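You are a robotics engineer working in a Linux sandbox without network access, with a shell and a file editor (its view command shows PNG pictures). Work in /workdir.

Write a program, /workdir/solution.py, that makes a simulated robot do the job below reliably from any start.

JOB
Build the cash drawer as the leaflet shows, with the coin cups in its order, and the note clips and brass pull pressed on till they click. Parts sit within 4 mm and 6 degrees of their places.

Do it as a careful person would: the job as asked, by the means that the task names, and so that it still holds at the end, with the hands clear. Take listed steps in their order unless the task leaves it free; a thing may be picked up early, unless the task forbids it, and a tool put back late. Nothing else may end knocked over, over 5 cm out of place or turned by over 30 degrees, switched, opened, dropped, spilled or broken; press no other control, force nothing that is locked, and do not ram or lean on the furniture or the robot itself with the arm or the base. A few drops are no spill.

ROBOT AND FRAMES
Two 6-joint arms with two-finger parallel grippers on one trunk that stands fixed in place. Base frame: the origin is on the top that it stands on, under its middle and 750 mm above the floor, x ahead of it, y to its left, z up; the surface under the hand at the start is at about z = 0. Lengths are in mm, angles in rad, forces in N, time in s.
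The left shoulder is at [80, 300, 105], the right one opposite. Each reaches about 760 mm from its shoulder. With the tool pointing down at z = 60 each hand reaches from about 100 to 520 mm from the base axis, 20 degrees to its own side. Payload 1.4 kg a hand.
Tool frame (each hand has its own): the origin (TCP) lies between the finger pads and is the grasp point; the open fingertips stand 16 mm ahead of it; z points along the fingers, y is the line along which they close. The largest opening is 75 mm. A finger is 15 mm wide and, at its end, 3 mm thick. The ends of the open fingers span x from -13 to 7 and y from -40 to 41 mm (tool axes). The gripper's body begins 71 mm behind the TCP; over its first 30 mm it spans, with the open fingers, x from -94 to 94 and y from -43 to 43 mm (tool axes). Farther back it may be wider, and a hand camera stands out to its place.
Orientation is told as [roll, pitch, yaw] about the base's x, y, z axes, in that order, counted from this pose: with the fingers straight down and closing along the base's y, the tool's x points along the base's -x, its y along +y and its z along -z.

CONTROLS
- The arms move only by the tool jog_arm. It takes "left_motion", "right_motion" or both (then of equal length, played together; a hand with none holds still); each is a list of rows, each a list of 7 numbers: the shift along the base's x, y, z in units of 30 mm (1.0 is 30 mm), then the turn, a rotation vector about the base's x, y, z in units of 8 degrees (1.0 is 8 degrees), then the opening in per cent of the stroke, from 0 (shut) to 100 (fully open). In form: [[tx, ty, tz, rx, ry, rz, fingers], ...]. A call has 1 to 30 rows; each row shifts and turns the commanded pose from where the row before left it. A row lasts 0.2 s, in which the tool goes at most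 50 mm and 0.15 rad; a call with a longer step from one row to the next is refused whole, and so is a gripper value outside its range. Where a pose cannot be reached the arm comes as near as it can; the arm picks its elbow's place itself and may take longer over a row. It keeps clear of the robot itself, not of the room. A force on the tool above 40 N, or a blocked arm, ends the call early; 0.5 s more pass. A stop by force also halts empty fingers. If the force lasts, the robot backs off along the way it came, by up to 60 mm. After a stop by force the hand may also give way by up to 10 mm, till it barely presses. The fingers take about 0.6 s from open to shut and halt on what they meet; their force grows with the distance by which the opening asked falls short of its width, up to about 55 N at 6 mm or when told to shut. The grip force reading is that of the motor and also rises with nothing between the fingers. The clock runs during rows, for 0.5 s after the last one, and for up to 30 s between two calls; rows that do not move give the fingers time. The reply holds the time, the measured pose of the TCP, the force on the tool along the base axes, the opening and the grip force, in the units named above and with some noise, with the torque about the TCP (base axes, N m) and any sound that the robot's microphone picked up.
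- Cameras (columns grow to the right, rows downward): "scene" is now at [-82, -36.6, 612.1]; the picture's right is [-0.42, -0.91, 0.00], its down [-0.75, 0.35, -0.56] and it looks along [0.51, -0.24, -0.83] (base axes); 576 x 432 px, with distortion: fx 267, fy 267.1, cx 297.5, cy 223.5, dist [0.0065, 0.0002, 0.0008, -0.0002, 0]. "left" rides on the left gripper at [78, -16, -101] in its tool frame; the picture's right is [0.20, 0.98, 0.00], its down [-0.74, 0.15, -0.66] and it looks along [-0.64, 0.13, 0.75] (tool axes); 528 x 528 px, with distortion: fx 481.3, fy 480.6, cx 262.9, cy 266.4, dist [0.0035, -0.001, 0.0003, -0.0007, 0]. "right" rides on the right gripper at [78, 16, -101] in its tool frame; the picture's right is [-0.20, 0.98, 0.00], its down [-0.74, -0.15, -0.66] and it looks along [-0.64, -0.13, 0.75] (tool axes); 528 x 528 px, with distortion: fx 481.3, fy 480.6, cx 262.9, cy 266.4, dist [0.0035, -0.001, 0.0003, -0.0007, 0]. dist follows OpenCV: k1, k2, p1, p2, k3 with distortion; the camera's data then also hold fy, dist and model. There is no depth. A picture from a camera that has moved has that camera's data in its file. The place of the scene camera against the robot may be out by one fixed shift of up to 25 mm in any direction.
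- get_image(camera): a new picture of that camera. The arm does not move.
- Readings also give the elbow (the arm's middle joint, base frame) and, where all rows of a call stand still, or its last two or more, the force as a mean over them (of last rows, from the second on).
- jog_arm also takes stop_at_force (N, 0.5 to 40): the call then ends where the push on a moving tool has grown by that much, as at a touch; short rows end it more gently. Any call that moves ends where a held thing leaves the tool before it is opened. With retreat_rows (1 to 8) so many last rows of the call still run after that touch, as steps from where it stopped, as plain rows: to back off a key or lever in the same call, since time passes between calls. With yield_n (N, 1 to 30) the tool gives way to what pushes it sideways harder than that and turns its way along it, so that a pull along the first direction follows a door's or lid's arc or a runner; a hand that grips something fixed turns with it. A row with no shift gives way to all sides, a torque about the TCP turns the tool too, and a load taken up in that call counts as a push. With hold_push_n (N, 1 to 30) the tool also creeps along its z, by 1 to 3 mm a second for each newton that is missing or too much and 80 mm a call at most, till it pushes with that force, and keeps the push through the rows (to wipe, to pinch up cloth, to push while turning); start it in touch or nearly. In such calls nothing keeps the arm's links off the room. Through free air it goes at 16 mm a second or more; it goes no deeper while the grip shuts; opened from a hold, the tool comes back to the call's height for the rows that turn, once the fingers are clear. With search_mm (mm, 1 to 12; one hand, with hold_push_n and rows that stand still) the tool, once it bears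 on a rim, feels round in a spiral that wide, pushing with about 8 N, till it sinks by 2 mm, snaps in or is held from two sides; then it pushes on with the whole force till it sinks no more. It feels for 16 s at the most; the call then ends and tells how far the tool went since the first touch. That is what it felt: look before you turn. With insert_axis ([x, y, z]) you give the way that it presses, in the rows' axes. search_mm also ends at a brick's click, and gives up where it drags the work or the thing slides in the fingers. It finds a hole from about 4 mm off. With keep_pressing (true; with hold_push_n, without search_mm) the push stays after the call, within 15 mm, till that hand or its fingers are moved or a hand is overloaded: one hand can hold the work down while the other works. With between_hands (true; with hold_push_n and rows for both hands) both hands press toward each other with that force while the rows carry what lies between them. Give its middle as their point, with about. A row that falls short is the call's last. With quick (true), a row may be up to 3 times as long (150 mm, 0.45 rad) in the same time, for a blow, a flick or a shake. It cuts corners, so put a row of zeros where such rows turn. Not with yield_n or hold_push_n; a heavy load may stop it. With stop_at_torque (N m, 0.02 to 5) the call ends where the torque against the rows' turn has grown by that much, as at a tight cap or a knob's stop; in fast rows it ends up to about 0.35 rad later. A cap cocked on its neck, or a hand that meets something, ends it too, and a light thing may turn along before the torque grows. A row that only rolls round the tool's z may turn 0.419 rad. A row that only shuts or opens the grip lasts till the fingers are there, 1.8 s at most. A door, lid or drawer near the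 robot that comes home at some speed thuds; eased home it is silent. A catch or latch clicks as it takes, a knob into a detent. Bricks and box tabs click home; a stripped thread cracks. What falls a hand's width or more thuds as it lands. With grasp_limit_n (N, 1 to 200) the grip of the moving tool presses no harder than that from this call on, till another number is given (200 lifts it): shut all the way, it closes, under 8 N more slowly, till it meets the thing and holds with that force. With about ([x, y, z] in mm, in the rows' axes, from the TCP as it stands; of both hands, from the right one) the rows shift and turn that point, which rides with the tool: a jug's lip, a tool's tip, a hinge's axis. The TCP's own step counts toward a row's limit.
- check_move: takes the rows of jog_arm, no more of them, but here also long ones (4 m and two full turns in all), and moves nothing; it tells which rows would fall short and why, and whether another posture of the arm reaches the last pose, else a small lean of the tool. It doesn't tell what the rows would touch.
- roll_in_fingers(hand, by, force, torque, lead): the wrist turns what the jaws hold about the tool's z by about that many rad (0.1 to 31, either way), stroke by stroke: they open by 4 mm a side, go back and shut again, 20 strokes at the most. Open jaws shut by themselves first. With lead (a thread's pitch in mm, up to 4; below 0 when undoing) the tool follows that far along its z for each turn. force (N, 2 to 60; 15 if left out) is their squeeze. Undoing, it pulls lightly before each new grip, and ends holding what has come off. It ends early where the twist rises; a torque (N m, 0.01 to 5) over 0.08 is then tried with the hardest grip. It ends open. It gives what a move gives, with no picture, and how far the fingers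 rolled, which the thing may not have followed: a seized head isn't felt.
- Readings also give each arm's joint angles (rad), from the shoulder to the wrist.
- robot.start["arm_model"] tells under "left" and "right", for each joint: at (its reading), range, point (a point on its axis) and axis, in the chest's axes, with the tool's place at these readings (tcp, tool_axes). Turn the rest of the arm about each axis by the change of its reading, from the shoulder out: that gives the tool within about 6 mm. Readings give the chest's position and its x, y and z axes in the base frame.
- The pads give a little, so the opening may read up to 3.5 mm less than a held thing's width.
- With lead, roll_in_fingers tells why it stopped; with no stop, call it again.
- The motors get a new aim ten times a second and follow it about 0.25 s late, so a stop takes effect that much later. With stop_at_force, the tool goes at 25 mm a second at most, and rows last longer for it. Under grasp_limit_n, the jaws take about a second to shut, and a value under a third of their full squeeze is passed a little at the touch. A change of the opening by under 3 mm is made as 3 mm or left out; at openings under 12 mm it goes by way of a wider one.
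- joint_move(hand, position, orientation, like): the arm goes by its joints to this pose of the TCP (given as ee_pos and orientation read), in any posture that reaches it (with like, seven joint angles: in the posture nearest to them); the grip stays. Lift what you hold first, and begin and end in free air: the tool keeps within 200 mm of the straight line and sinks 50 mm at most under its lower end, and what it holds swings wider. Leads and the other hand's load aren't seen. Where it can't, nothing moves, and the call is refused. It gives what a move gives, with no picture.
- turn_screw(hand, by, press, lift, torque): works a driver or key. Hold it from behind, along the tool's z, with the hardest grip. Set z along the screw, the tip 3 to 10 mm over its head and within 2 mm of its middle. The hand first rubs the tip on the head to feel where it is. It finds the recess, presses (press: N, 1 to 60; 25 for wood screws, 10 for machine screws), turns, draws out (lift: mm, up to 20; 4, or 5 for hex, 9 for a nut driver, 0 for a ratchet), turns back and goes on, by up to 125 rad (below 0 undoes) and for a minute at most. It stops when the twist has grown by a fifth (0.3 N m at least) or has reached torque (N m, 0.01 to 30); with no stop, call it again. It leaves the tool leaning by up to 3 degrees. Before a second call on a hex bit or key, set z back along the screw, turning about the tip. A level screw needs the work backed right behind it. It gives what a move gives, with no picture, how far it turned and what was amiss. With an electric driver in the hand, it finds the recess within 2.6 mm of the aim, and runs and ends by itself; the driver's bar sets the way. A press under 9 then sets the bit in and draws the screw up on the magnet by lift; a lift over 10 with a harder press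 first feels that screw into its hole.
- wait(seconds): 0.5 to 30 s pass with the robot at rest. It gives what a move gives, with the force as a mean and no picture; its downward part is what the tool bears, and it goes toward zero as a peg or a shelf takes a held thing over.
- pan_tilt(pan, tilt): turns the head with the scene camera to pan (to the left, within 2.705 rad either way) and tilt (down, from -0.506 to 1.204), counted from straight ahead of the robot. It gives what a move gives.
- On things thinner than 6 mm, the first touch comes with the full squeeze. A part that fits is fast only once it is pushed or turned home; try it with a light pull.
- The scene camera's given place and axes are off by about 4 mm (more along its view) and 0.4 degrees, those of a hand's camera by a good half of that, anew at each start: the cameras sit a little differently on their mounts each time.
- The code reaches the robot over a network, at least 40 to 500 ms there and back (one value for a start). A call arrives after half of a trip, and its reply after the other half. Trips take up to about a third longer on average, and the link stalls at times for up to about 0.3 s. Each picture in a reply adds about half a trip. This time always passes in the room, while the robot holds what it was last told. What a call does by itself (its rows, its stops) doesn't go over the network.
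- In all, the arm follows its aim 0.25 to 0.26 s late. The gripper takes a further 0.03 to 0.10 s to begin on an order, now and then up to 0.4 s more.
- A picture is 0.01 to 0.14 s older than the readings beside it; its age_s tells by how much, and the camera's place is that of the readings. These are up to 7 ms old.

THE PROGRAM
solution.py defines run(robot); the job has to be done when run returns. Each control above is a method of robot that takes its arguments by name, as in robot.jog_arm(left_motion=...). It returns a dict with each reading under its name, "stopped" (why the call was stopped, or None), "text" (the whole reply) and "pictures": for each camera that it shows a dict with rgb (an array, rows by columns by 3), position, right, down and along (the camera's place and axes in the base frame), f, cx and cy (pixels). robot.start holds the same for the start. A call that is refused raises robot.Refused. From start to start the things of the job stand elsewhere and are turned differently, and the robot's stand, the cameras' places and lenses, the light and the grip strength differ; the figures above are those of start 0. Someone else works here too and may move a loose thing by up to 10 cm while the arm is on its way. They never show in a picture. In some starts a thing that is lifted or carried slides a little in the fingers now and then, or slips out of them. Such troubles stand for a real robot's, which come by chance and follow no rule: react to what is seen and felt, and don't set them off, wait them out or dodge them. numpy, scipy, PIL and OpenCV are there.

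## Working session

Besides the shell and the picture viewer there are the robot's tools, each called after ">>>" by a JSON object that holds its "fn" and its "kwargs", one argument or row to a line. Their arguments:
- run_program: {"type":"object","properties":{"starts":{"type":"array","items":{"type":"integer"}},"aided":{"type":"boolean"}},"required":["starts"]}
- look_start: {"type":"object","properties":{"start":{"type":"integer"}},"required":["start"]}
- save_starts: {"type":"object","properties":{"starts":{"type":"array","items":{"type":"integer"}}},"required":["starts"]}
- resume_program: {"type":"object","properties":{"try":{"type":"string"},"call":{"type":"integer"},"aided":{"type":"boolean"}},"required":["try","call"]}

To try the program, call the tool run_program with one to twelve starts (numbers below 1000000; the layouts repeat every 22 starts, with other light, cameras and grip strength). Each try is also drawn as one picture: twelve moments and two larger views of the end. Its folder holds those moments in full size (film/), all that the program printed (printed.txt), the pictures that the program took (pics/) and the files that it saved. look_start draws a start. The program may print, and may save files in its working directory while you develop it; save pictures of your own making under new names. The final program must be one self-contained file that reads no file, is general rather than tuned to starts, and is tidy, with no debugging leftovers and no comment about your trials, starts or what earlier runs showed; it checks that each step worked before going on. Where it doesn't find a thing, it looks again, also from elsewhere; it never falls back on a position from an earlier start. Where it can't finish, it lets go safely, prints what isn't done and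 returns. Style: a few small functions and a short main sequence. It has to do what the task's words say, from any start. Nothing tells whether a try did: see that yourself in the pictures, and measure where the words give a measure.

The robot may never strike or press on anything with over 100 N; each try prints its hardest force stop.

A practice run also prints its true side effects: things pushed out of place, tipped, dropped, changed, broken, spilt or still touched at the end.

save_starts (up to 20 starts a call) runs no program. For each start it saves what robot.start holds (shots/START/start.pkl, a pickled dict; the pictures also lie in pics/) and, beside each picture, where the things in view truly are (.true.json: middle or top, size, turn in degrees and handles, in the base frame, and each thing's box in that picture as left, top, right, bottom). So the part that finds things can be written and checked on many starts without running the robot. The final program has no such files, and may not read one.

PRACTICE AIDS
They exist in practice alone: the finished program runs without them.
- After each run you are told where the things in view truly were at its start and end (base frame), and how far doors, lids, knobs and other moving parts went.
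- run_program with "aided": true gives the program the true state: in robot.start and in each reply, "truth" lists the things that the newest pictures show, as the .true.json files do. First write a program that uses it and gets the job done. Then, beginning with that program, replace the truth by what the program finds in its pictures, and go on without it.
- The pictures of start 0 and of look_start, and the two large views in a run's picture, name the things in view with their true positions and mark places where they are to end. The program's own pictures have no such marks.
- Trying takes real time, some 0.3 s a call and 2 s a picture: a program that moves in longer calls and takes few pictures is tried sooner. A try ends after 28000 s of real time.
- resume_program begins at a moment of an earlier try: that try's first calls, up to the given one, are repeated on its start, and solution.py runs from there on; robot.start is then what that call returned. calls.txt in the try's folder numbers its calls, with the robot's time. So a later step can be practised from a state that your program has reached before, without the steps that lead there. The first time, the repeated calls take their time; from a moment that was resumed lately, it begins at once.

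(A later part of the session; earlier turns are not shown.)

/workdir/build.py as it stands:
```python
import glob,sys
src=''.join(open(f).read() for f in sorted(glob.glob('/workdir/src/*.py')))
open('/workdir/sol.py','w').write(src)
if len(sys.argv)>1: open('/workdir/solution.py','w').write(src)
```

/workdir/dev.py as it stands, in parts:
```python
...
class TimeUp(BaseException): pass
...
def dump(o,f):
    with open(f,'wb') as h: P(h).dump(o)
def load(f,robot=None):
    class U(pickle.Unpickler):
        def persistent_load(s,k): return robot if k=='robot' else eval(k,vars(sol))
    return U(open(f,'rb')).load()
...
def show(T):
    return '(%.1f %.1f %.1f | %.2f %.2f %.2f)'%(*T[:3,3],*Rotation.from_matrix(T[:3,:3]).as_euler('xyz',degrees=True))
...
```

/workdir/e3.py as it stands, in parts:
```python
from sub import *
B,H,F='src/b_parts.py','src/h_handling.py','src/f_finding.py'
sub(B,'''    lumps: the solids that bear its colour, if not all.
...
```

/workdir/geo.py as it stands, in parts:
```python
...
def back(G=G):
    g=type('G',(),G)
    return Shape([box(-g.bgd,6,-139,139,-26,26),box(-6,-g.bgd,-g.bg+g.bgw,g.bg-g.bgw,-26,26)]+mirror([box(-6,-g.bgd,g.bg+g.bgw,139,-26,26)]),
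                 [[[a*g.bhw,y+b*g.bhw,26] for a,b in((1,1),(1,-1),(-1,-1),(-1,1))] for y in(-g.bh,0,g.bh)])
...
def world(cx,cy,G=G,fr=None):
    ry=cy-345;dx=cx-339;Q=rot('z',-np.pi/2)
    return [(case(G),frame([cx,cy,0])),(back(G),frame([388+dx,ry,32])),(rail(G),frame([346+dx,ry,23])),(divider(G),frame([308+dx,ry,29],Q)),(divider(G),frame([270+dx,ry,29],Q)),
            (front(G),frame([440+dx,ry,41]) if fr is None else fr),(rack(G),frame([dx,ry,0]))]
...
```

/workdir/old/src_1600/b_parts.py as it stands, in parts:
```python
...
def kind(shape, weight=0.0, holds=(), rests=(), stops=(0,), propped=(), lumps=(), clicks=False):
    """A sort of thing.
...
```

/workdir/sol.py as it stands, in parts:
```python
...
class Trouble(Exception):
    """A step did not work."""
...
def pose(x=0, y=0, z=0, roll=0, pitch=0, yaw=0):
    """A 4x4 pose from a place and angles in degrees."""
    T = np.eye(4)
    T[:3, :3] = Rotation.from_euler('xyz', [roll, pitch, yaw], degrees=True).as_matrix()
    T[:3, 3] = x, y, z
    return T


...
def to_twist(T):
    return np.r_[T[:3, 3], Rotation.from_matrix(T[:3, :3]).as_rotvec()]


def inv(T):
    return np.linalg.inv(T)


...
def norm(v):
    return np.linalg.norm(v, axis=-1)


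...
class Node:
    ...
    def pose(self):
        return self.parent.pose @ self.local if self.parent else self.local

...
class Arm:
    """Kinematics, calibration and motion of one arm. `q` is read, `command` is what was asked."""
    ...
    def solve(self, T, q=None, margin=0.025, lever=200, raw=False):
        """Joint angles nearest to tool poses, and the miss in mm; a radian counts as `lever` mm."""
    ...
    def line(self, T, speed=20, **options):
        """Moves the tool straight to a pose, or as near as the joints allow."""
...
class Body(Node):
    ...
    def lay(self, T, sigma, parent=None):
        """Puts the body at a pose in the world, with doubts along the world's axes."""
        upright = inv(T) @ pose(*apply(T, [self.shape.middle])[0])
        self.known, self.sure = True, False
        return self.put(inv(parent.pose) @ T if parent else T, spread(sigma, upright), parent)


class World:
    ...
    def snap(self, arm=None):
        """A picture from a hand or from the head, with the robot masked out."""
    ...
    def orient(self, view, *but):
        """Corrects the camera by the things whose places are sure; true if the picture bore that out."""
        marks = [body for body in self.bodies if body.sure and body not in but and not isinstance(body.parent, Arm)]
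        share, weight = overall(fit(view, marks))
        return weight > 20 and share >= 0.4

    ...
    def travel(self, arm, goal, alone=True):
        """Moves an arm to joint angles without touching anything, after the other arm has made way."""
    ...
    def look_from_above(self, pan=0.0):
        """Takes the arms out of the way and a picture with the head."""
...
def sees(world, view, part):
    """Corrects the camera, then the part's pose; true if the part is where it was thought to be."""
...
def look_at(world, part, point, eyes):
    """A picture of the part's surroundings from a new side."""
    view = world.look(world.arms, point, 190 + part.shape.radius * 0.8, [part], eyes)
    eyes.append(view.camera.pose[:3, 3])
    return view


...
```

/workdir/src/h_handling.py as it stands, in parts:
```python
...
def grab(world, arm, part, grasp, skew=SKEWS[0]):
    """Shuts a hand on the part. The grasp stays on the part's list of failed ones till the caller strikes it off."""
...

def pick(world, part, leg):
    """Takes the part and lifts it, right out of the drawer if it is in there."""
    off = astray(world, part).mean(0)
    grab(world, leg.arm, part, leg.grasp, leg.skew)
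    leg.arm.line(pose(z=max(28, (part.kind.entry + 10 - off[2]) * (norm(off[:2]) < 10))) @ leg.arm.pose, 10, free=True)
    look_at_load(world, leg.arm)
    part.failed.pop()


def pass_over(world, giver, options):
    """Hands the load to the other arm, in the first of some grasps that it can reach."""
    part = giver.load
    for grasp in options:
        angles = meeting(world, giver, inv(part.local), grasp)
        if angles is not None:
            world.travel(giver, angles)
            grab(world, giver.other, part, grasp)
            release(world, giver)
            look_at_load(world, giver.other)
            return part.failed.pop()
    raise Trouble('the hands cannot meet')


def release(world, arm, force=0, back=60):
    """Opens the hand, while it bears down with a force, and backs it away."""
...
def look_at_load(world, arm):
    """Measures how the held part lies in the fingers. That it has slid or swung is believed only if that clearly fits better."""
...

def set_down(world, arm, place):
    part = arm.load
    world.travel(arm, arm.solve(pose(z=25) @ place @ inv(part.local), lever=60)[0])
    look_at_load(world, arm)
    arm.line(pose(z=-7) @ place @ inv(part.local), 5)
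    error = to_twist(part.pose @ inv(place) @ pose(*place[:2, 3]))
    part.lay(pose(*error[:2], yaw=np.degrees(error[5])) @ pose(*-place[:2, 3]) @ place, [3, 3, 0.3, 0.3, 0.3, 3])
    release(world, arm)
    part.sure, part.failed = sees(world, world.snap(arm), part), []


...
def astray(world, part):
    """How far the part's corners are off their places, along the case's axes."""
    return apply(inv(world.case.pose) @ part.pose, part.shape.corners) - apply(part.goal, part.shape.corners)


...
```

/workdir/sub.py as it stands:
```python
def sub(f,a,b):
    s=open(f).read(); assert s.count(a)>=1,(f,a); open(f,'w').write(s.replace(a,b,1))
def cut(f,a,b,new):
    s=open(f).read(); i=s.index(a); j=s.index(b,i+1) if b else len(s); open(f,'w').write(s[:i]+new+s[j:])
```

```bash
cd /workdir; python - <<'E'
from sub import *
H='src/h_handling.py'
cut(H,'def pick(','def pass_over','''def pick(world, part, leg):
    """Takes the part and lifts it, right out of the drawer if it is in there. If it slides to the fingertips, it is put back."""
    arm, off, place = leg.arm, astray(world, part).mean(0), part.pose
    grab(world, arm, part, leg.grasp, leg.skew)
    arm.line(pose(z=max(28, (part.kind.entry + 10 - off[2]) * (norm(off[:2]) < 10))) @ arm.pose, 10, free=True)
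    look_at_load(world, arm)
    if (part.local @ leg.grasp.pose)[2, 3] > 16:
        lower(world, arm, place)
        raise Trouble('it slid in the fingers')
    part.failed.pop()


''')
cut(H,'def set_down(','def aim','''def lower(world, arm, place):
    """Lowers the held part onto a place just under it, lets go and looks at it."""
    part = arm.load
    arm.line(pose(z=-7) @ place @ inv(part.local), 5)
    error = to_twist(part.pose @ inv(place) @ pose(*place[:2, 3]))
    part.lay(pose(*error[:2], yaw=np.degrees(error[5])) @ pose(*-place[:2, 3]) @ place, [3, 3, 0.3, 0.3, 0.3, 3])
    release(world, arm)
    part.sure, part.failed = sees(world, world.snap(arm), part), []


def set_down(world, arm, place):
    world.travel(arm, arm.solve(pose(z=25) @ place @ inv(arm.load.local), lever=60)[0])
    look_at_load(world, arm)
    lower(world, arm, place)


''')
E
python build.py; cat > drop_hook.py <<'E'
START=int(os.getcwd().split('start')[1]); D=SimpleNamespace(armed=False,done=False,rnd=np.random.default_rng(START))
def target(w): return w.boards[START%5]
_pick=sol.pick
def pick(w,p,leg):
    _pick(w,p,leg)
    if p is target(w) and not D.done: D.armed=True
sol.pick=pick
_send=Arm.send
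def send(a,commands,**o):
    if D.armed and a.load and len(commands)>6:
        D.armed=False; D.done=True; r=int(D.rnd.integers(1,min(13,len(commands)-2))); load,a.load=a.load,None
        _send(a,commands[:r]); g=a.grip; a.grip=(a.width+10)/.75; _send(a,commands[r:r+2]); a.grip=g; _send(a,[a.command]*3); a.load=load
        print('DROPPED',load.name,'row',r,'of',len(commands),show(load.pose),'width',a.width); raise Trouble('it slipped out of the fingers')
    return _send(a,commands,**o)
Arm.send=send
E
cat drop_hook.py > hook.py; cat >> hook.py <<'E'
_rec=sol.recover
def recover(w,p):
    before=w.overview
    _rec(w,p)
    if not D.done: return
    dump((w,before),'drop.pkl'); last=p.middle; p.known=False; eyes=[]
    v=look_at(w,p,np.minimum(last,[1e9,1e9,45]),eyes); print('VIEW last',v.n); w.orient(v,p)
    v=w.look_from_above(); print('VIEW head',v.n)
    ts=[t for t in w.robot.truth if {'back board':'back','cross rail':'rail','oak front':'front'}.get(p.name,'divider') in t['name']]
    others=[b for b in w.boards if b is not p]
    ts=[t for t in ts if min(norm(t['centre']-b.middle) for b in others)>8]
    c=np.array(ts[0]['centre']) if ts else last
    print('TRUTH',ts); eyes=[]
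    for k in range(4):
        v=look_at(w,p,c,eyes); print('VIEW',v.n); w.orient(v,p)
    print('TRUTH',[t for t in w.robot.truth if any(k in t['name'] for k in('back','rail','front','divider'))])
    raise TimeUp()
sol.recover=recover
E
```

```text
(no output)
```

>>> {"fn": "run_program", "kwargs": {
  "starts": [0,1,2,3,4,5,6,7,8,12,13,30],
  "aided": true
}}

```text
start 0: the program ran to its end; ended at 436 s after 142 calls; force stops 0; side effects: none; picture: runs/041_start0/film.png
truly, at the start (base frame, mm): notched cross rail middle [346.0, -560.0, 23.0], turned -90.0 degrees; drawer divider middle [270.0, -560.0, 29.0], turned -90.0 degrees; drawer divider middle [308.0, -560.0, 29.0], turned -90.0 degrees; grooved back board middle [388.0, -560.0, 32.0], turned -90.0 degrees; oak drawer front middle [440.0, -560.0, 41.0], turned -90.0 degrees; coin cup middle [95.0, 53.0, 27.0], turned -154.0 degrees; coin cup middle [310.0, 141.0, 27.0], turned -92.0 degrees; coin cup middle [320.0, 43.0, 27.0], turned 139.0 degrees; coin cup middle [194.0, -11.0, 27.0], turned -81.0 degrees; coin cup middle [121.0, -109.0, 27.0], turned -78.0 degrees; coin cup middle [190.0, 93.0, 27.0], turned 108.0 degrees; note clip middle [426.0, 150.0, 34.0], turned -90.0 degrees; note clip middle [426.0, 100.0, 34.0], turned -90.0 degrees; note clip middle [426.0, 50.0, 34.0], turned -90.0 degrees; brass edge pull middle [455.0, -21.0, 9.0], turned 37.0 degrees; yellow plug middle [331.0, 280.0, 7.0], turned -90.0 degrees
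truly, at the end (base frame, mm): notched cross rail middle [346.0, -560.0, 23.0], turned -90.0 degrees; drawer divider middle [270.0, -560.0, 29.0], turned -90.0 degrees; drawer divider middle [308.0, -560.0, 29.0], turned -90.0 degrees; grooved back board middle [489.0, -376.0, 16.0], turned -94.0 degrees; oak drawer front middle [440.0, -560.0, 41.0], turned -90.0 degrees; coin cup middle [95.0, 53.0, 27.0], turned -154.0 degrees; coin cup middle [310.0, 141.0, 27.0], turned -92.0 degrees; coin cup middle [320.0, 43.0, 27.0], turned 139.0 degrees; coin cup middle [194.0, -11.0, 27.0], turned -81.0 degrees; coin cup middle [121.0, -109.0, 27.0], turned -78.0 degrees; coin cup middle [190.0, 93.0, 27.0], turned 108.0 degrees; note clip middle [426.0, 150.0, 34.0], turned -90.0 degrees; note clip middle [426.0, 100.0, 34.0], turned -90.0 degrees; note clip middle [426.0, 50.0, 34.0], turned -90.0 degrees; brass edge pull middle [455.0, -21.0, 9.0], turned 37.0 degrees; cash drawer case middle [338.0, -215.0, 30.0], turned -90.0 degrees
TIME UP
END t=436 calls=142 real=661 cpu=89

start 1: the program ran to its end; ended at 761 s after 268 calls; force stops 0; side effects: none; picture: runs/041_start1/film.png
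truly, at the start (base frame, mm): notched cross rail middle [346.0, -560.0, 23.0], turned -90.0 degrees; drawer divider middle [270.0, -560.0, 29.0], turned -90.0 degrees; drawer divider middle [308.0, -560.0, 29.0], turned -90.0 degrees; grooved back board middle [388.0, -560.0, 32.0], turned -90.0 degrees; oak drawer front middle [141.0, -439.0, 35.0], turned 95.0 degrees; coin cup middle [311.0, 138.0, 27.0], turned 168.0 degrees; coin cup middle [173.0, -68.0, 27.0], turned 92.0 degrees; coin cup middle [107.0, 131.0, 27.0], turned -140.0 degrees; coin cup middle [144.0, -199.0, 27.0], turned 61.0 degrees; coin cup middle [225.0, 77.0, 27.0], turned -93.0 degrees; coin cup middle [88.0, -64.0, 27.0], turned 94.0 degrees; note clip middle [426.0, 150.0, 34.0], turned -90.0 degrees; note clip middle [426.0, 100.0, 34.0], turned -90.0 degrees; note clip middle [330.0, -7.0, 13.0], turned 86.0 degrees; brass edge pull middle [238.0, 161.0, 9.0], turned 0.0 degrees; yellow plug middle [331.0, 280.0, 7.0], turned -90.0 degrees
truly, at the end (base frame, mm): notched cross rail middle [382.0, -511.0, 20.0], turned -88.0 degrees; drawer divider middle [270.0, -560.0, 29.0], turned -90.0 degrees; drawer divider middle [308.0, -560.0, 29.0], turned -90.0 degrees; grooved back board middle [431.0, -215.0, 34.0], turned -90.0 degrees; oak drawer front middle [141.0, -439.0, 35.0], turned 95.0 degrees; coin cup middle [311.0, 138.0, 27.0], turned 168.0 degrees; coin cup middle [173.0, -68.0, 27.0], turned 92.0 degrees; coin cup middle [107.0, 131.0, 27.0], turned -140.0 degrees; coin cup middle [144.0, -199.0, 27.0], turned 61.0 degrees; coin cup middle [225.0, 77.0, 27.0], turned -93.0 degrees; coin cup middle [88.0, -64.0, 27.0], turned 94.0 degrees; note clip middle [426.0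, 150.0, 34.0], turned -90.0 degrees; note clip middle [426.0, 100.0, 34.0], turned -90.0 degrees; note clip middle [330.0, -7.0, 13.0], turned 86.0 degrees; brass edge pull middle [238.0, 161.0, 9.0], turned 0.0 degrees; cash drawer leaflet middle [606.0, -394.0, 133.0], turned -85.0 degrees
TIME UP
END t=760 calls=268 real=1129 cpu=201

start 2: the program ran to its end; ended at 595 s after 237 calls; force stops 0; side effects: none; picture: runs/041_start2/film.png
truly, at the start (base frame, mm): notched cross rail middle [296.0, -510.0, 23.0], turned -90.0 degrees; drawer divider middle [220.0, -510.0, 29.0], turned -90.0 degrees; drawer divider middle [258.0, -510.0, 29.0], turned -90.0 degrees; grooved back board middle [338.0, -510.0, 32.0], turned -90.0 degrees; oak drawer front middle [390.0, -510.0, 41.0], turned -90.0 degrees; coin cup middle [114.0, 41.0, 27.0], turned 51.0 degrees; coin cup middle [181.0, 185.0, 27.0], turned 17.0 degrees; coin cup middle [-13.0, 106.0, 27.0], turned -19.0 degrees; coin cup middle [69.0, -122.0, 27.0], turned -69.0 degrees; coin cup middle [282.0, 151.0, 27.0], turned -31.0 degrees; coin cup middle [240.0, 68.0, 27.0], turned -87.0 degrees; note clip middle [376.0, 200.0, 34.0], turned -90.0 degrees; note clip middle [376.0, 150.0, 34.0], turned -90.0 degrees; note clip middle [349.0, 34.0, 13.0], turned 72.0 degrees; brass edge pull middle [287.0, 258.0, 9.0], turned 177.0 degrees; yellow plug middle [290.0, 330.0, 7.0], turned -93.0 degrees
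truly, at the end (base frame, mm): notched cross rail middle [246.0, -164.0, 25.0], turned -90.0 degrees; drawer divider middle [220.0, -510.0, 29.0], turned -90.0 degrees; drawer divider middle [313.0, -388.0, 39.0], turned -61.0 degrees; grooved back board middle [381.0, -165.0, 34.0], turned -90.0 degrees; oak drawer front middle [390.0, -510.0, 41.0], turned -90.0 degrees; coin cup middle [114.0, 41.0, 27.0], turned 51.0 degrees; coin cup middle [181.0, 185.0, 27.0], turned 17.0 degrees; coin cup middle [-13.0, 106.0, 27.0], turned -19.0 degrees; coin cup middle [69.0, -122.0, 27.0], turned -69.0 degrees; coin cup middle [282.0, 151.0, 27.0], turned -31.0 degrees; coin cup middle [240.0, 68.0, 27.0], turned -87.0 degrees; note clip middle [376.0, 200.0, 34.0], turned -90.0 degrees; note clip middle [376.0, 150.0, 34.0], turned -90.0 degrees; note clip middle [349.0, 34.0, 13.0], turned 72.0 degrees; brass edge pull middle [287.0, 258.0, 9.0], turned 177.0 degrees; cash drawer case middle [289.0, -165.0, 30.0], turned -90.0 degrees
TIME UP
END t=594 calls=237 real=940 cpu=119

start 3: the program ran to its end; ended at 579 s after 278 calls; force stops 0; side effects: none; picture: runs/041_start3/film.png
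truly, at the start (base frame, mm): notched cross rail middle [346.0, -360.0, 23.0], turned -90.0 degrees; drawer divider middle [270.0, -360.0, 29.0], turned -90.0 degrees; drawer divider middle [308.0, -360.0, 29.0], turned -90.0 degrees; grooved back board middle [388.0, -360.0, 32.0], turned -90.0 degrees; oak drawer front middle [440.0, -360.0, 41.0], turned -90.0 degrees; coin cup middle [323.0, 330.0, 27.0], turned -13.0 degrees; coin cup middle [138.0, 175.0, 27.0], turned 38.0 degrees; coin cup middle [110.0, -30.0, 27.0], turned -17.0 degrees; coin cup middle [201.0, 259.0, 27.0], turned -103.0 degrees; coin cup middle [455.0, 172.0, 27.0], turned 77.0 degrees; coin cup middle [295.0, 215.0, 27.0], turned -43.0 degrees; note clip middle [426.0, 350.0, 34.0], turned -90.0 degrees; note clip middle [426.0, 300.0, 34.0], turned -90.0 degrees; note clip middle [426.0, 250.0, 34.0], turned -90.0 degrees; brass edge pull middle [180.0, 91.0, 9.0], turned 29.0 degrees; yellow plug middle [331.0, 400.0, 7.0], turned -90.0 degrees
truly, at the end (base frame, mm): notched cross rail middle [296.0, -15.0, 25.0], turned -90.0 degrees; drawer divider middle [332.0, -223.0, 11.0], turned -23.0 degrees; drawer divider middle [333.0, 31.0, 31.0], turned 0.0 degrees; grooved back board middle [431.0, -15.0, 34.0], turned -90.0 degrees; oak drawer front middle [440.0, -360.0, 41.0], turned -90.0 degrees; coin cup middle [323.0, 330.0, 27.0], turned -13.0 degrees; coin cup middle [138.0, 175.0, 27.0], turned 38.0 degrees; coin cup middle [110.0, -30.0, 27.0], turned -17.0 degrees; coin cup middle [201.0, 259.0, 27.0], turned -103.0 degrees; coin cup middle [455.0, 172.0, 27.0], turned 77.0 degrees; coin cup middle [295.0, 215.0, 27.0], turned -43.0 degrees; note clip middle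 [426.0, 350.0, 34.0], turned -90.0 degrees; note clip middle [426.0, 300.0, 34.0], turned -90.0 degrees; note clip middle [426.0, 250.0, 34.0], turned -90.0 degrees; brass edge pull middle [180.0, 91.0, 9.0], turned 29.0 degrees; cash drawer case middle [339.0, -15.0, 30.0], turned -90.0 degrees
TIME UP
END t=579 calls=278 real=994 cpu=133

start 4: the program ran to its end; ended at 710 s after 313 calls; force stops 0; side effects: none; picture: runs/041_start4/film.png
truly, at the start (base frame, mm): notched cross rail middle [346.0, -360.0, 23.0], turned -90.0 degrees; drawer divider middle [270.0, -360.0, 29.0], turned -90.0 degrees; drawer divider middle [308.0, -360.0, 29.0], turned -90.0 degrees; grooved back board middle [388.0, -360.0, 32.0], turned -90.0 degrees; oak drawer front middle [440.0, -360.0, 41.0], turned -90.0 degrees; coin cup middle [174.0, 155.0, 27.0], turned 152.0 degrees; coin cup middle [232.0, 242.0, 27.0], turned -35.0 degrees; coin cup middle [368.0, 186.0, 27.0], turned 22.0 degrees; coin cup middle [157.0, 255.0, 27.0], turned 13.0 degrees; coin cup middle [120.0, -37.0, 27.0], turned -75.0 degrees; coin cup middle [152.0, -136.0, 27.0], turned 120.0 degrees; note clip middle [426.0, 350.0, 34.0], turned -90.0 degrees; note clip middle [426.0, 300.0, 34.0], turned -90.0 degrees; note clip middle [426.0, 250.0, 34.0], turned -90.0 degrees; brass edge pull middle [330.0, 257.0, 9.0], turned 165.0 degrees; yellow plug middle [331.0, 400.0, 7.0], turned -90.0 degrees
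truly, at the end (base frame, mm): notched cross rail middle [296.0, -15.0, 25.0], turned -90.0 degrees; drawer divider middle [332.0, -61.0, 31.0], turned 0.0 degrees; drawer divider middle [332.0, 31.0, 31.0], turned 0.0 degrees; grooved back board middle [431.0, -15.0, 34.0], turned -90.0 degrees; oak drawer front middle [260.0, -87.0, 89.0], turned -89.0 degrees; coin cup middle [174.0, 155.0, 27.0], turned 152.0 degrees; coin cup middle [232.0, 242.0, 27.0], turned -35.0 degrees; coin cup middle [368.0, 186.0, 27.0], turned 22.0 degrees; coin cup middle [157.0, 255.0, 27.0], turned 13.0 degrees; coin cup middle [120.0, -37.0, 27.0], turned -75.0 degrees; coin cup middle [152.0, -136.0, 27.0], turned 120.0 degrees; note clip middle [426.0, 350.0, 34.0], turned -90.0 degrees; note clip middle [426.0, 300.0, 34.0], turned -90.0 degrees; note clip middle [426.0, 250.0, 34.0], turned -90.0 degrees; brass edge pull middle [330.0, 257.0, 9.0], turned 165.0 degrees; blue lead middle [238.0, 605.0, 3.0]
TIME UP
END t=710 calls=313 real=1193 cpu=134

start 5: the program ran to its end; ended at 378 s after 138 calls; force stops 0; side effects: none; picture: runs/041_start5/film.png
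truly, at the start (base frame, mm): notched cross rail middle [346.0, -560.0, 23.0], turned -90.0 degrees; drawer divider middle [270.0, -560.0, 29.0], turned -90.0 degrees; drawer divider middle [308.0, -560.0, 29.0], turned -90.0 degrees; grooved back board middle [388.0, -560.0, 32.0], turned -90.0 degrees; oak drawer front middle [440.0, -560.0, 41.0], turned -90.0 degrees; coin cup middle [62.0, 83.0, 27.0], turned -1.0 degrees; coin cup middle [229.0, 44.0, 27.0], turned 140.0 degrees; coin cup middle [334.0, -9.0, 27.0], turned -82.0 degrees; coin cup middle [145.0, 42.0, 27.0], turned -89.0 degrees; coin cup middle [321.0, 95.0, 27.0], turned -90.0 degrees; coin cup middle [150.0, -155.0, 27.0], turned 6.0 degrees; note clip middle [426.0, 150.0, 34.0], turned -90.0 degrees; note clip middle [426.0, 100.0, 34.0], turned -90.0 degrees; note clip middle [426.0, 50.0, 34.0], turned -90.0 degrees; brass edge pull middle [409.0, -7.0, 23.0], turned -90.0 degrees; yellow plug middle [331.0, 280.0, 7.0], turned -90.0 degrees
truly, at the end (base frame, mm): notched cross rail middle [346.0, -560.0, 23.0], turned -90.0 degrees; drawer divider middle [270.0, -560.0, 29.0], turned -90.0 degrees; drawer divider middle [308.0, -560.0, 29.0], turned -90.0 degrees; grooved back board middle [502.0, -398.0, 23.0], turned -86.0 degrees; oak drawer front middle [440.0, -560.0, 41.0], turned -90.0 degrees; coin cup middle [62.0, 83.0, 27.0], turned -1.0 degrees; coin cup middle [229.0, 44.0, 27.0], turned 140.0 degrees; coin cup middle [334.0, -9.0, 27.0], turned -82.0 degrees; coin cup middle [145.0, 42.0, 27.0], turned -89.0 degrees; coin cup middle [321.0, 95.0, 27.0], turned -90.0 degrees; coin cup middle [150.0, -155.0, 27.0], turned 6.0 degrees; note clip middle [426.0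, 150.0, 34.0], turned -90.0 degrees; note clip middle [426.0, 100.0, 34.0], turned -90.0 degrees; note clip middle [426.0, 50.0, 34.0], turned -90.0 degrees; brass edge pull middle [409.0, -7.0, 23.0], turned -90.0 degrees; cash drawer leaflet middle [605.0, -457.0, 133.0], turned -86.0 degrees
TIME UP
END t=377 calls=138 real=626 cpu=78

start 6: the program ran to its end; ended at 446 s after 194 calls; force stops 0; side effects: none; picture: runs/041_start6/film.png
truly, at the start (base frame, mm): notched cross rail middle [346.0, -460.0, 23.0], turned -90.0 degrees; drawer divider middle [270.0, -460.0, 29.0], turned -90.0 degrees; drawer divider middle [308.0, -460.0, 29.0], turned -90.0 degrees; grooved back board middle [388.0, -460.0, 32.0], turned -90.0 degrees; oak drawer front middle [440.0, -460.0, 41.0], turned -90.0 degrees; coin cup middle [329.0, 237.0, 27.0], turned -95.0 degrees; coin cup middle [121.0, -117.0, 27.0], turned 5.0 degrees; coin cup middle [191.0, -136.0, 27.0], turned -175.0 degrees; coin cup middle [190.0, 246.0, 27.0], turned -63.0 degrees; coin cup middle [147.0, 73.0, 27.0], turned 141.0 degrees; coin cup middle [64.0, 143.0, 27.0], turned 180.0 degrees; note clip middle [239.0, 135.0, 13.0], turned -179.0 degrees; note clip middle [426.0, 200.0, 34.0], turned -90.0 degrees; note clip middle [426.0, 150.0, 34.0], turned -90.0 degrees; brass edge pull middle [409.0, 93.0, 23.0], turned -90.0 degrees; yellow plug middle [331.0, 300.0, 7.0], turned -90.0 degrees
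truly, at the end (base frame, mm): notched cross rail middle [366.0, -425.0, 34.0], turned -91.0 degrees; drawer divider middle [270.0, -460.0, 29.0], turned -90.0 degrees; drawer divider middle [308.0, -460.0, 29.0], turned -90.0 degrees; grooved back board middle [431.0, -115.0, 34.0], turned -90.0 degrees; oak drawer front middle [440.0, -460.0, 41.0], turned -90.0 degrees; coin cup middle [329.0, 237.0, 27.0], turned -95.0 degrees; coin cup middle [58.0, -131.0, 27.0], turned 2.0 degrees; coin cup middle [191.0, -136.0, 27.0], turned -175.0 degrees; coin cup middle [190.0, 246.0, 27.0], turned -63.0 degrees; coin cup middle [147.0, 73.0, 27.0], turned 141.0 degrees; coin cup middle [64.0, 143.0, 27.0], turned 180.0 degrees; note clip middle [239.0, 135.0, 13.0], turned -179.0 degrees; note clip middle [426.0, 200.0, 34.0], turned -90.0 degrees; note clip middle [426.0, 150.0, 34.0], turned -90.0 degrees; brass edge pull middle [409.0, 93.0, 23.0], turned -90.0 degrees; cash drawer leaflet middle [596.0, -316.0, 133.0], turned -87.0 degrees
TIME UP
END t=446 calls=194 real=783 cpu=105

start 7: the program ran to its end; ended at 536 s after 248 calls; force stops 0; side effects: none; picture: runs/041_start7/film.png
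truly, at the start (base frame, mm): notched cross rail middle [346.0, -260.0, 23.0], turned -90.0 degrees; drawer divider middle [270.0, -260.0, 29.0], turned -90.0 degrees; drawer divider middle [308.0, -260.0, 29.0], turned -90.0 degrees; grooved back board middle [388.0, -260.0, 32.0], turned -90.0 degrees; oak drawer front middle [440.0, -260.0, 41.0], turned -90.0 degrees; coin cup middle [258.0, 314.0, 27.0], turned 21.0 degrees; coin cup middle [328.0, 415.0, 27.0], turned -93.0 degrees; coin cup middle [336.0, 309.0, 27.0], turned 18.0 degrees; coin cup middle [140.0, 73.0, 27.0], turned 14.0 degrees; coin cup middle [186.0, 465.0, 27.0], turned -59.0 degrees; coin cup middle [451.0, 286.0, 27.0], turned 13.0 degrees; note clip middle [426.0, 450.0, 34.0], turned -90.0 degrees; note clip middle [426.0, 400.0, 34.0], turned -90.0 degrees; note clip middle [426.0, 350.0, 34.0], turned -90.0 degrees; brass edge pull middle [173.0, 167.0, 9.0], turned 1.0 degrees; wire brush middle [610.0, 310.0, 120.0], turned -90.0 degrees
truly, at the end (base frame, mm): notched cross rail middle [296.0, 84.0, 25.0], turned -90.0 degrees; drawer divider middle [270.0, -260.0, 29.0], turned -90.0 degrees; drawer divider middle [389.0, -23.0, 51.0], turned -65.0 degrees; grooved back board middle [431.0, 84.0, 34.0], turned -90.0 degrees; oak drawer front middle [440.0, -260.0, 41.0], turned -90.0 degrees; coin cup middle [258.0, 314.0, 27.0], turned 21.0 degrees; coin cup middle [328.0, 415.0, 27.0], turned -93.0 degrees; coin cup middle [336.0, 309.0, 27.0], turned 18.0 degrees; coin cup middle [140.0, 73.0, 27.0], turned 14.0 degrees; coin cup middle [186.0, 465.0, 27.0], turned -59.0 degrees; coin cup middle [451.0, 286.0, 27.0], turned 13.0 degrees; note clip middle [426.0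, 450.0, 34.0], turned -90.0 degrees; note clip middle [426.0, 400.0, 34.0], turned -90.0 degrees; note clip middle [426.0, 350.0, 34.0], turned -90.0 degrees; brass edge pull middle [173.0, 167.0, 9.0], turned 1.0 degrees; cash drawer case middle [338.0, 85.0, 30.0], turned -90.0 degrees
TIME UP
END t=536 calls=248 real=914 cpu=120

start 8: the program ran to its end; ended at 1352 s after 438 calls; force stops 0; side effects: none; picture: runs/041_start8/film.png
truly, at the start (base frame, mm): notched cross rail middle [346.0, -510.0, 23.0], turned -90.0 degrees; drawer divider middle [270.0, -510.0, 29.0], turned -90.0 degrees; drawer divider middle [308.0, -510.0, 29.0], turned -90.0 degrees; grooved back board middle [388.0, -510.0, 32.0], turned -90.0 degrees; oak drawer front middle [440.0, -510.0, 41.0], turned -90.0 degrees; coin cup middle [245.0, 202.0, 27.0], turned -26.0 degrees; coin cup middle [67.0, -90.0, 27.0], turned 28.0 degrees; coin cup middle [292.0, 47.0, 27.0], turned -84.0 degrees; coin cup middle [190.0, 51.0, 27.0], turned -116.0 degrees; coin cup middle [318.0, 121.0, 27.0], turned 10.0 degrees; coin cup middle [160.0, -40.0, 27.0], turned 150.0 degrees; note clip middle [135.0, 160.0, 13.0], turned 156.0 degrees; note clip middle [426.0, 150.0, 34.0], turned -90.0 degrees; note clip middle [426.0, 100.0, 34.0], turned -90.0 degrees; brass edge pull middle [409.0, 43.0, 23.0], turned -90.0 degrees; yellow plug middle [331.0, 330.0, 7.0], turned -90.0 degrees
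truly, at the end (base frame, mm): notched cross rail middle [344.0, -510.0, 23.0], turned -90.0 degrees; drawer divider middle [270.0, -510.0, 29.0], turned -90.0 degrees; drawer divider middle [308.0, -510.0, 29.0], turned -90.0 degrees; grooved back board middle [371.0, -513.0, 28.0], turned -90.0 degrees; oak drawer front middle [440.0, -510.0, 41.0], turned -90.0 degrees; coin cup middle [245.0, 202.0, 27.0], turned -26.0 degrees; coin cup middle [67.0, -90.0, 27.0], turned 28.0 degrees; coin cup middle [292.0, 47.0, 27.0], turned -84.0 degrees; coin cup middle [209.0, 111.0, 27.0], turned -119.0 degrees; coin cup middle [318.0, 121.0, 27.0], turned 10.0 degrees; coin cup middle [160.0, -40.0, 27.0], turned 150.0 degrees; note clip middle [135.0, 160.0, 13.0], turned 156.0 degrees; note clip middle [426.0, 150.0, 34.0], turned -90.0 degrees; note clip middle [426.0, 100.0, 34.0], turned -90.0 degrees; brass edge pull middle [409.0, 43.0, 23.0], turned -90.0 degrees; blue lead middle [238.0, 455.0, 3.0]
Not fitted: back board, cross rail, divider, divider, oak front, red cup, green cup, blue cup, yellow cup, black cup, white cup, note clip, note clip, note clip, brass pull
END t=1352 calls=438 real=1713 cpu=389

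start 12: the program ran to its end; ended at 518 s after 223 calls; force stops 0; side effects: none; picture: runs/041_start12/film.png
truly, at the start (base frame, mm): notched cross rail middle [346.0, -610.0, 23.0], turned -90.0 degrees; drawer divider middle [270.0, -610.0, 29.0], turned -90.0 degrees; drawer divider middle [308.0, -610.0, 29.0], turned -90.0 degrees; grooved back board middle [388.0, -610.0, 32.0], turned -90.0 degrees; oak drawer front middle [440.0, -610.0, 41.0], turned -90.0 degrees; coin cup middle [244.0, 57.0, 27.0], turned -100.0 degrees; coin cup middle [156.0, -45.0, 27.0], turned 170.0 degrees; coin cup middle [257.0, -37.0, 27.0], turned 142.0 degrees; coin cup middle [172.0, -168.0, 27.0], turned 108.0 degrees; coin cup middle [68.0, 85.0, 27.0], turned -143.0 degrees; coin cup middle [141.0, 114.0, 27.0], turned -5.0 degrees; note clip middle [426.0, 100.0, 34.0], turned -90.0 degrees; note clip middle [426.0, 50.0, 34.0], turned -90.0 degrees; note clip middle [426.0, 0.0, 34.0], turned -90.0 degrees; brass edge pull middle [457.0, -68.0, 9.0], turned -148.0 degrees; cash drawer case middle [339.0, -265.0, 30.0], turned -90.0 degrees
truly, at the end (base frame, mm): notched cross rail middle [296.0, -264.0, 25.0], turned -90.0 degrees; drawer divider middle [270.0, -610.0, 29.0], turned -90.0 degrees; drawer divider middle [345.0, -519.0, 20.0], turned -81.0 degrees; grooved back board middle [431.0, -266.0, 34.0], turned -90.0 degrees; oak drawer front middle [440.0, -610.0, 41.0], turned -90.0 degrees; coin cup middle [244.0, 57.0, 27.0], turned -100.0 degrees; coin cup middle [156.0, -45.0, 27.0], turned 170.0 degrees; coin cup middle [257.0, -37.0, 27.0], turned 142.0 degrees; coin cup middle [172.0, -168.0, 27.0], turned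 108.0 degrees; coin cup middle [68.0, 85.0, 27.0], turned -143.0 degrees; coin cup middle [158.0, 169.0, 27.0], turned -16.0 degrees; note clip middle [426.0, 100.0, 34.0], turned -90.0 degrees; note clip middle [426.0, 50.0, 34.0], turned -90.0 degrees; note clip middle [426.0, 0.0, 34.0], turned -90.0 degrees; brass edge pull middle [457.0, -68.0, 9.0], turned -148.0 degrees; cash drawer case middle [339.0, -265.0, 30.0], turned -90.0 degrees
TIME UP
END t=517 calls=223 real=871 cpu=103

start 13: the program ran to its end; ended at 505 s after 246 calls; force stops 0; side effects: none; picture: runs/041_start13/film.png
truly, at the start (base frame, mm): notched cross rail middle [346.0, -610.0, 23.0], turned -90.0 degrees; drawer divider middle [270.0, -610.0, 29.0], turned -90.0 degrees; drawer divider middle [308.0, -610.0, 29.0], turned -90.0 degrees; grooved back board middle [388.0, -610.0, 32.0], turned -90.0 degrees; oak drawer front middle [440.0, -610.0, 41.0], turned -90.0 degrees; coin cup middle [320.0, 99.0, 27.0], turned 84.0 degrees; coin cup middle [160.0, 162.0, 27.0], turned 9.0 degrees; coin cup middle [319.0, -51.0, 27.0], turned -88.0 degrees; coin cup middle [87.0, -80.0, 27.0], turned 108.0 degrees; coin cup middle [190.0, -29.0, 27.0], turned -43.0 degrees; coin cup middle [159.0, -256.0, 27.0], turned -93.0 degrees; note clip middle [426.0, 100.0, 34.0], turned -90.0 degrees; note clip middle [426.0, 50.0, 34.0], turned -90.0 degrees; note clip middle [426.0, 0.0, 34.0], turned -90.0 degrees; brass edge pull middle [384.0, -77.0, 15.0], turned -87.0 degrees; cash drawer case middle [339.0, -265.0, 30.0], turned -90.0 degrees
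truly, at the end (base frame, mm): notched cross rail middle [296.0, -265.0, 25.0], turned -90.0 degrees; drawer divider middle [350.0, -433.0, 51.0], turned -56.0 degrees; drawer divider middle [333.0, -219.0, 31.0], turned 0.0 degrees; grooved back board middle [431.0, -265.0, 34.0], turned -90.0 degrees; oak drawer front middle [440.0, -610.0, 41.0], turned -90.0 degrees; coin cup middle [320.0, 99.0, 27.0], turned 84.0 degrees; coin cup middle [160.0, 162.0, 27.0], turned 9.0 degrees; coin cup middle [319.0, -51.0, 27.0], turned -88.0 degrees; coin cup middle [87.0, -80.0, 27.0], turned 108.0 degrees; coin cup middle [190.0, -29.0, 27.0], turned -43.0 degrees; coin cup middle [159.0, -256.0, 27.0], turned -93.0 degrees; note clip middle [426.0, 100.0, 34.0], turned -90.0 degrees; note clip middle [426.0, 50.0, 34.0], turned -90.0 degrees; note clip middle [426.0, 0.0, 34.0], turned -90.0 degrees; brass edge pull middle [384.0, -77.0, 15.0], turned -87.0 degrees; cash drawer case middle [338.0, -265.0, 30.0], turned -90.0 degrees
TIME UP
END t=504 calls=246 real=875 cpu=97

start 30: the program ran to its end; ended at 424 s after 160 calls; force stops 0; side effects: none; picture: runs/041_start30/film.png
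truly, at the start (base frame, mm): notched cross rail middle [346.0, -510.0, 23.0], turned -90.0 degrees; drawer divider middle [270.0, -510.0, 29.0], turned -90.0 degrees; drawer divider middle [308.0, -510.0, 29.0], turned -90.0 degrees; grooved back board middle [388.0, -510.0, 32.0], turned -90.0 degrees; oak drawer front middle [440.0, -510.0, 41.0], turned -90.0 degrees; coin cup middle [245.0, 202.0, 27.0], turned -26.0 degrees; coin cup middle [67.0, -90.0, 27.0], turned 28.0 degrees; coin cup middle [292.0, 47.0, 27.0], turned -84.0 degrees; coin cup middle [190.0, 51.0, 27.0], turned -116.0 degrees; coin cup middle [318.0, 121.0, 27.0], turned 10.0 degrees; coin cup middle [160.0, -40.0, 27.0], turned 150.0 degrees; note clip middle [135.0, 160.0, 13.0], turned 156.0 degrees; note clip middle [426.0, 150.0, 34.0], turned -90.0 degrees; note clip middle [426.0, 100.0, 34.0], turned -90.0 degrees; brass edge pull middle [409.0, 43.0, 23.0], turned -90.0 degrees; yellow plug middle [331.0, 330.0, 7.0], turned -90.0 degrees
truly, at the end (base frame, mm): notched cross rail middle [344.0, -511.0, 23.0], turned -90.0 degrees; drawer divider middle [270.0, -510.0, 29.0], turned -90.0 degrees; drawer divider middle [308.0, -510.0, 29.0], turned -90.0 degrees; grooved back board middle [362.0, -517.0, 35.0], turned -90.0 degrees; oak drawer front middle [440.0, -510.0, 41.0], turned -90.0 degrees; coin cup middle [245.0, 202.0, 27.0], turned -26.0 degrees; coin cup middle [67.0, -90.0, 27.0], turned 28.0 degrees; coin cup middle [349.0, 29.0, 27.0], turned -84.0 degrees; coin cup middle [190.0, 51.0, 27.0], turned -116.0 degrees; coin cup middle [318.0, 121.0, 27.0], turned 10.0 degrees; coin cup middle [160.0, -40.0, 27.0], turned 150.0 degrees; note clip middle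 [135.0, 160.0, 13.0], turned 156.0 degrees; note clip middle [426.0, 150.0, 34.0], turned -90.0 degrees; note clip middle [426.0, 100.0, 34.0], turned -90.0 degrees; brass edge pull middle [409.0, 43.0, 23.0], turned -90.0 degrees; blue lead middle [238.0, 455.0, 3.0]
TIME UP
END t=423 calls=160 real=734 cpu=107
```

```bash
cd /workdir; grep -h "DROPPED\|^TRUTH\|^END\|VIEW\|Traceback" runs/041_*/log.txt | cut -c1-260 | grep -v "VIEW" | awk '!/^TRUTH/ || NR%4==2'
```

```text
DROPPED back board row 11 of 21 (460.9 -325.1 143.3 | 0.29 -2.04 -0.11) width 0.0
TRUTH [{'name': 'grooved back board', 'centre': [489.0, -376.0, 16.0], 'size': [278.0, 12.0, 52.0], 'yaw': -94.0, 'tilt': 90, 'foot_top_z': [0.0, 32.0]}]
END t=436 calls=142 real=661 cpu=89
DROPPED cross rail row 6 of 22 (376.1 -450.5 107.5 | 0.46 -3.70 -0.02) width 0.0
TRUTH [{'name': 'notched cross rail', 'centre': [382.0, -511.0, 20.0], 'size': [278.0, 6.0, 34.0], 'yaw': -88.0, 'tilt': 90, 'foot_top_z': [17.0, 23.0]}]
END t=760 calls=268 real=1129 cpu=201
DROPPED divider row 8 of 21 (387.1 -444.7 118.1 | 0.24 -0.40 -53.99) width 0.0
TRUTH [{'name': 'drawer divider', 'centre': [345.0, -519.0, 20.0], 'size': [193.0, 6.0, 46.0], 'yaw': -81.0, 'tilt': 90, 'foot_top_z': [16.0, 24.0]}]
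END t=517 calls=223 real=871 cpu=103
DROPPED divider row 11 of 20 (347.1 -394.0 141.0 | 0.35 -1.25 -27.23) width 0.0
TRUTH [{'name': 'drawer divider', 'centre': [350.0, -433.0, 51.0], 'size': [193.0, 6.0, 46.0], 'yaw': -56.0, 'tilt': 75, 'foot_top_z': [-1.0, 102.0]}]
END t=504 calls=246 real=875 cpu=97
DROPPED divider row 11 of 24 (354.5 -318.0 135.8 | 1.01 -0.55 -44.14) width 0.0
TRUTH [{'name': 'drawer divider', 'centre': [313.0, -388.0, 39.0], 'size': [193.0, 6.0, 46.0], 'yaw': -61.0, 'tilt': 96, 'foot_top_z': [6.0, 71.0]}]
END t=594 calls=237 real=940 cpu=119
DROPPED divider row 10 of 19 (340.8 -196.2 119.9 | -0.45 1.14 -34.04) width 0.0
TRUTH [{'name': 'drawer divider', 'centre': [332.0, -223.0, 11.0], 'size': [193.0, 6.0, 46.0], 'yaw': -23.0, 'tilt': 108, 'foot_top_z': [-4.0, 25.0]}]
END t=579 calls=278 real=994 cpu=133
DROPPED back board row 2 of 19 (389.1 -496.6 135.2 | -2.46 -3.62 -1.16) width 0.0
TRUTH [{'name': 'grooved back board', 'centre': [362.0, -517.0, 35.0], 'size': [278.0, 12.0, 52.0], 'yaw': -90.0, 'tilt': 56, 'foot_top_z': [16.0, 55.0]}]
END t=423 calls=160 real=734 cpu=107
DROPPED oak front row 9 of 21 (390.4 -161.0 124.4 | -1.12 -1.69 0.14) width 17.4
TRUTH [{'name': 'oak drawer front', 'centre': [260.0, -87.0, 89.0], 'size': [316.0, 18.0, 70.0], 'yaw': -89.0, 'tilt': 6, 'foot_top_z': [39.0, 139.0]}]
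END t=710 calls=313 real=1193 cpu=134
DROPPED back board row 9 of 18 (453.2 -332.8 140.7 | -0.41 -6.00 -0.39) width 0.0
TRUTH [{'name': 'grooved back board', 'centre': [502.0, -398.0, 23.0], 'size': [278.0, 12.0, 52.0], 'yaw': -86.0, 'tilt': 40, 'foot_top_z': [-1.0, 47.0]}]
END t=377 calls=138 real=626 cpu=78
DROPPED cross rail row 6 of 21 (373.5 -352.5 96.7 | 0.58 0.25 -0.00) width 0.0
TRUTH [{'name': 'notched cross rail', 'centre': [366.0, -425.0, 34.0], 'size': [278.0, 6.0, 34.0], 'yaw': -91.0, 'tilt': 0, 'foot_top_z': [17.0, 51.0]}]
END t=446 calls=194 real=783 cpu=105
DROPPED divider row 12 of 23 (382.7 -38.8 126.1 | 0.42 1.38 -36.21) width 0.0
TRUTH [{'name': 'drawer divider', 'centre': [389.0, -23.0, 51.0], 'size': [193.0, 6.0, 46.0], 'yaw': -65.0, 'tilt': 99, 'foot_top_z': [6.0, 95.0]}]
END t=536 calls=248 real=914 cpu=120
END t=1352 calls=438 real=1713 cpu=389
```

```bash
cd /workdir && ls && ls src && wc -l src/*.py && cat solution.py && cat build.py
```

```text
__pycache__
ba.py
bfit.py
build.py
data.py
dev.py
drop_hook.py
e1.py
e2.py
e3.py
ex.py
fake.py
fr.py
geo.py
hd.py
hook.py
kin.py
lag.py
lg.sh
mfit.py
mon.sh
mont.py
ms.py
old
ortho.py
ov.py
pics
runs
rv.py
shots
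sol.py
solution.py
src
st.py
st2.py
start0
sub.py
t1.py
t10.py
t11.py
t12.py
t2.py
t3.py
t4.py
t5.py
t6.py
t7.py
t8.py
t9.py
tmp
vis.py
why.py
x1.py
x10.py
x11.py
x12.py
x13.py
x14.py
x15.py
x16.py
x17.py
x18.py
x19.py
x2.py
x20.py
x21.py
x3.py
x4.py
x5.py
x6.py
x7.py
x8.py
x9.py
z.py
a_geometry.py
b_parts.py
c_arm.py
d_vision.py
e_world.py
f_finding.py
g_planning.py
h_handling.py
i_main.py
   144 src/a_geometry.py
   165 src/b_parts.py
   308 src/c_arm.py
   254 src/d_vision.py
   201 src/e_world.py
   333 src/f_finding.py
   202 src/g_planning.py
   279 src/h_handling.py
   110 src/i_main.py
  1996 total
import sys; sys.path.insert(0,'/workdir')
from dev import main as run
import glob,sys
src=''.join(open(f).read() for f in sorted(glob.glob('/workdir/src/*.py')))
open('/workdir/sol.py','w').write(src)
if len(sys.argv)>1: open('/workdir/solution.py','w').write(src)
```

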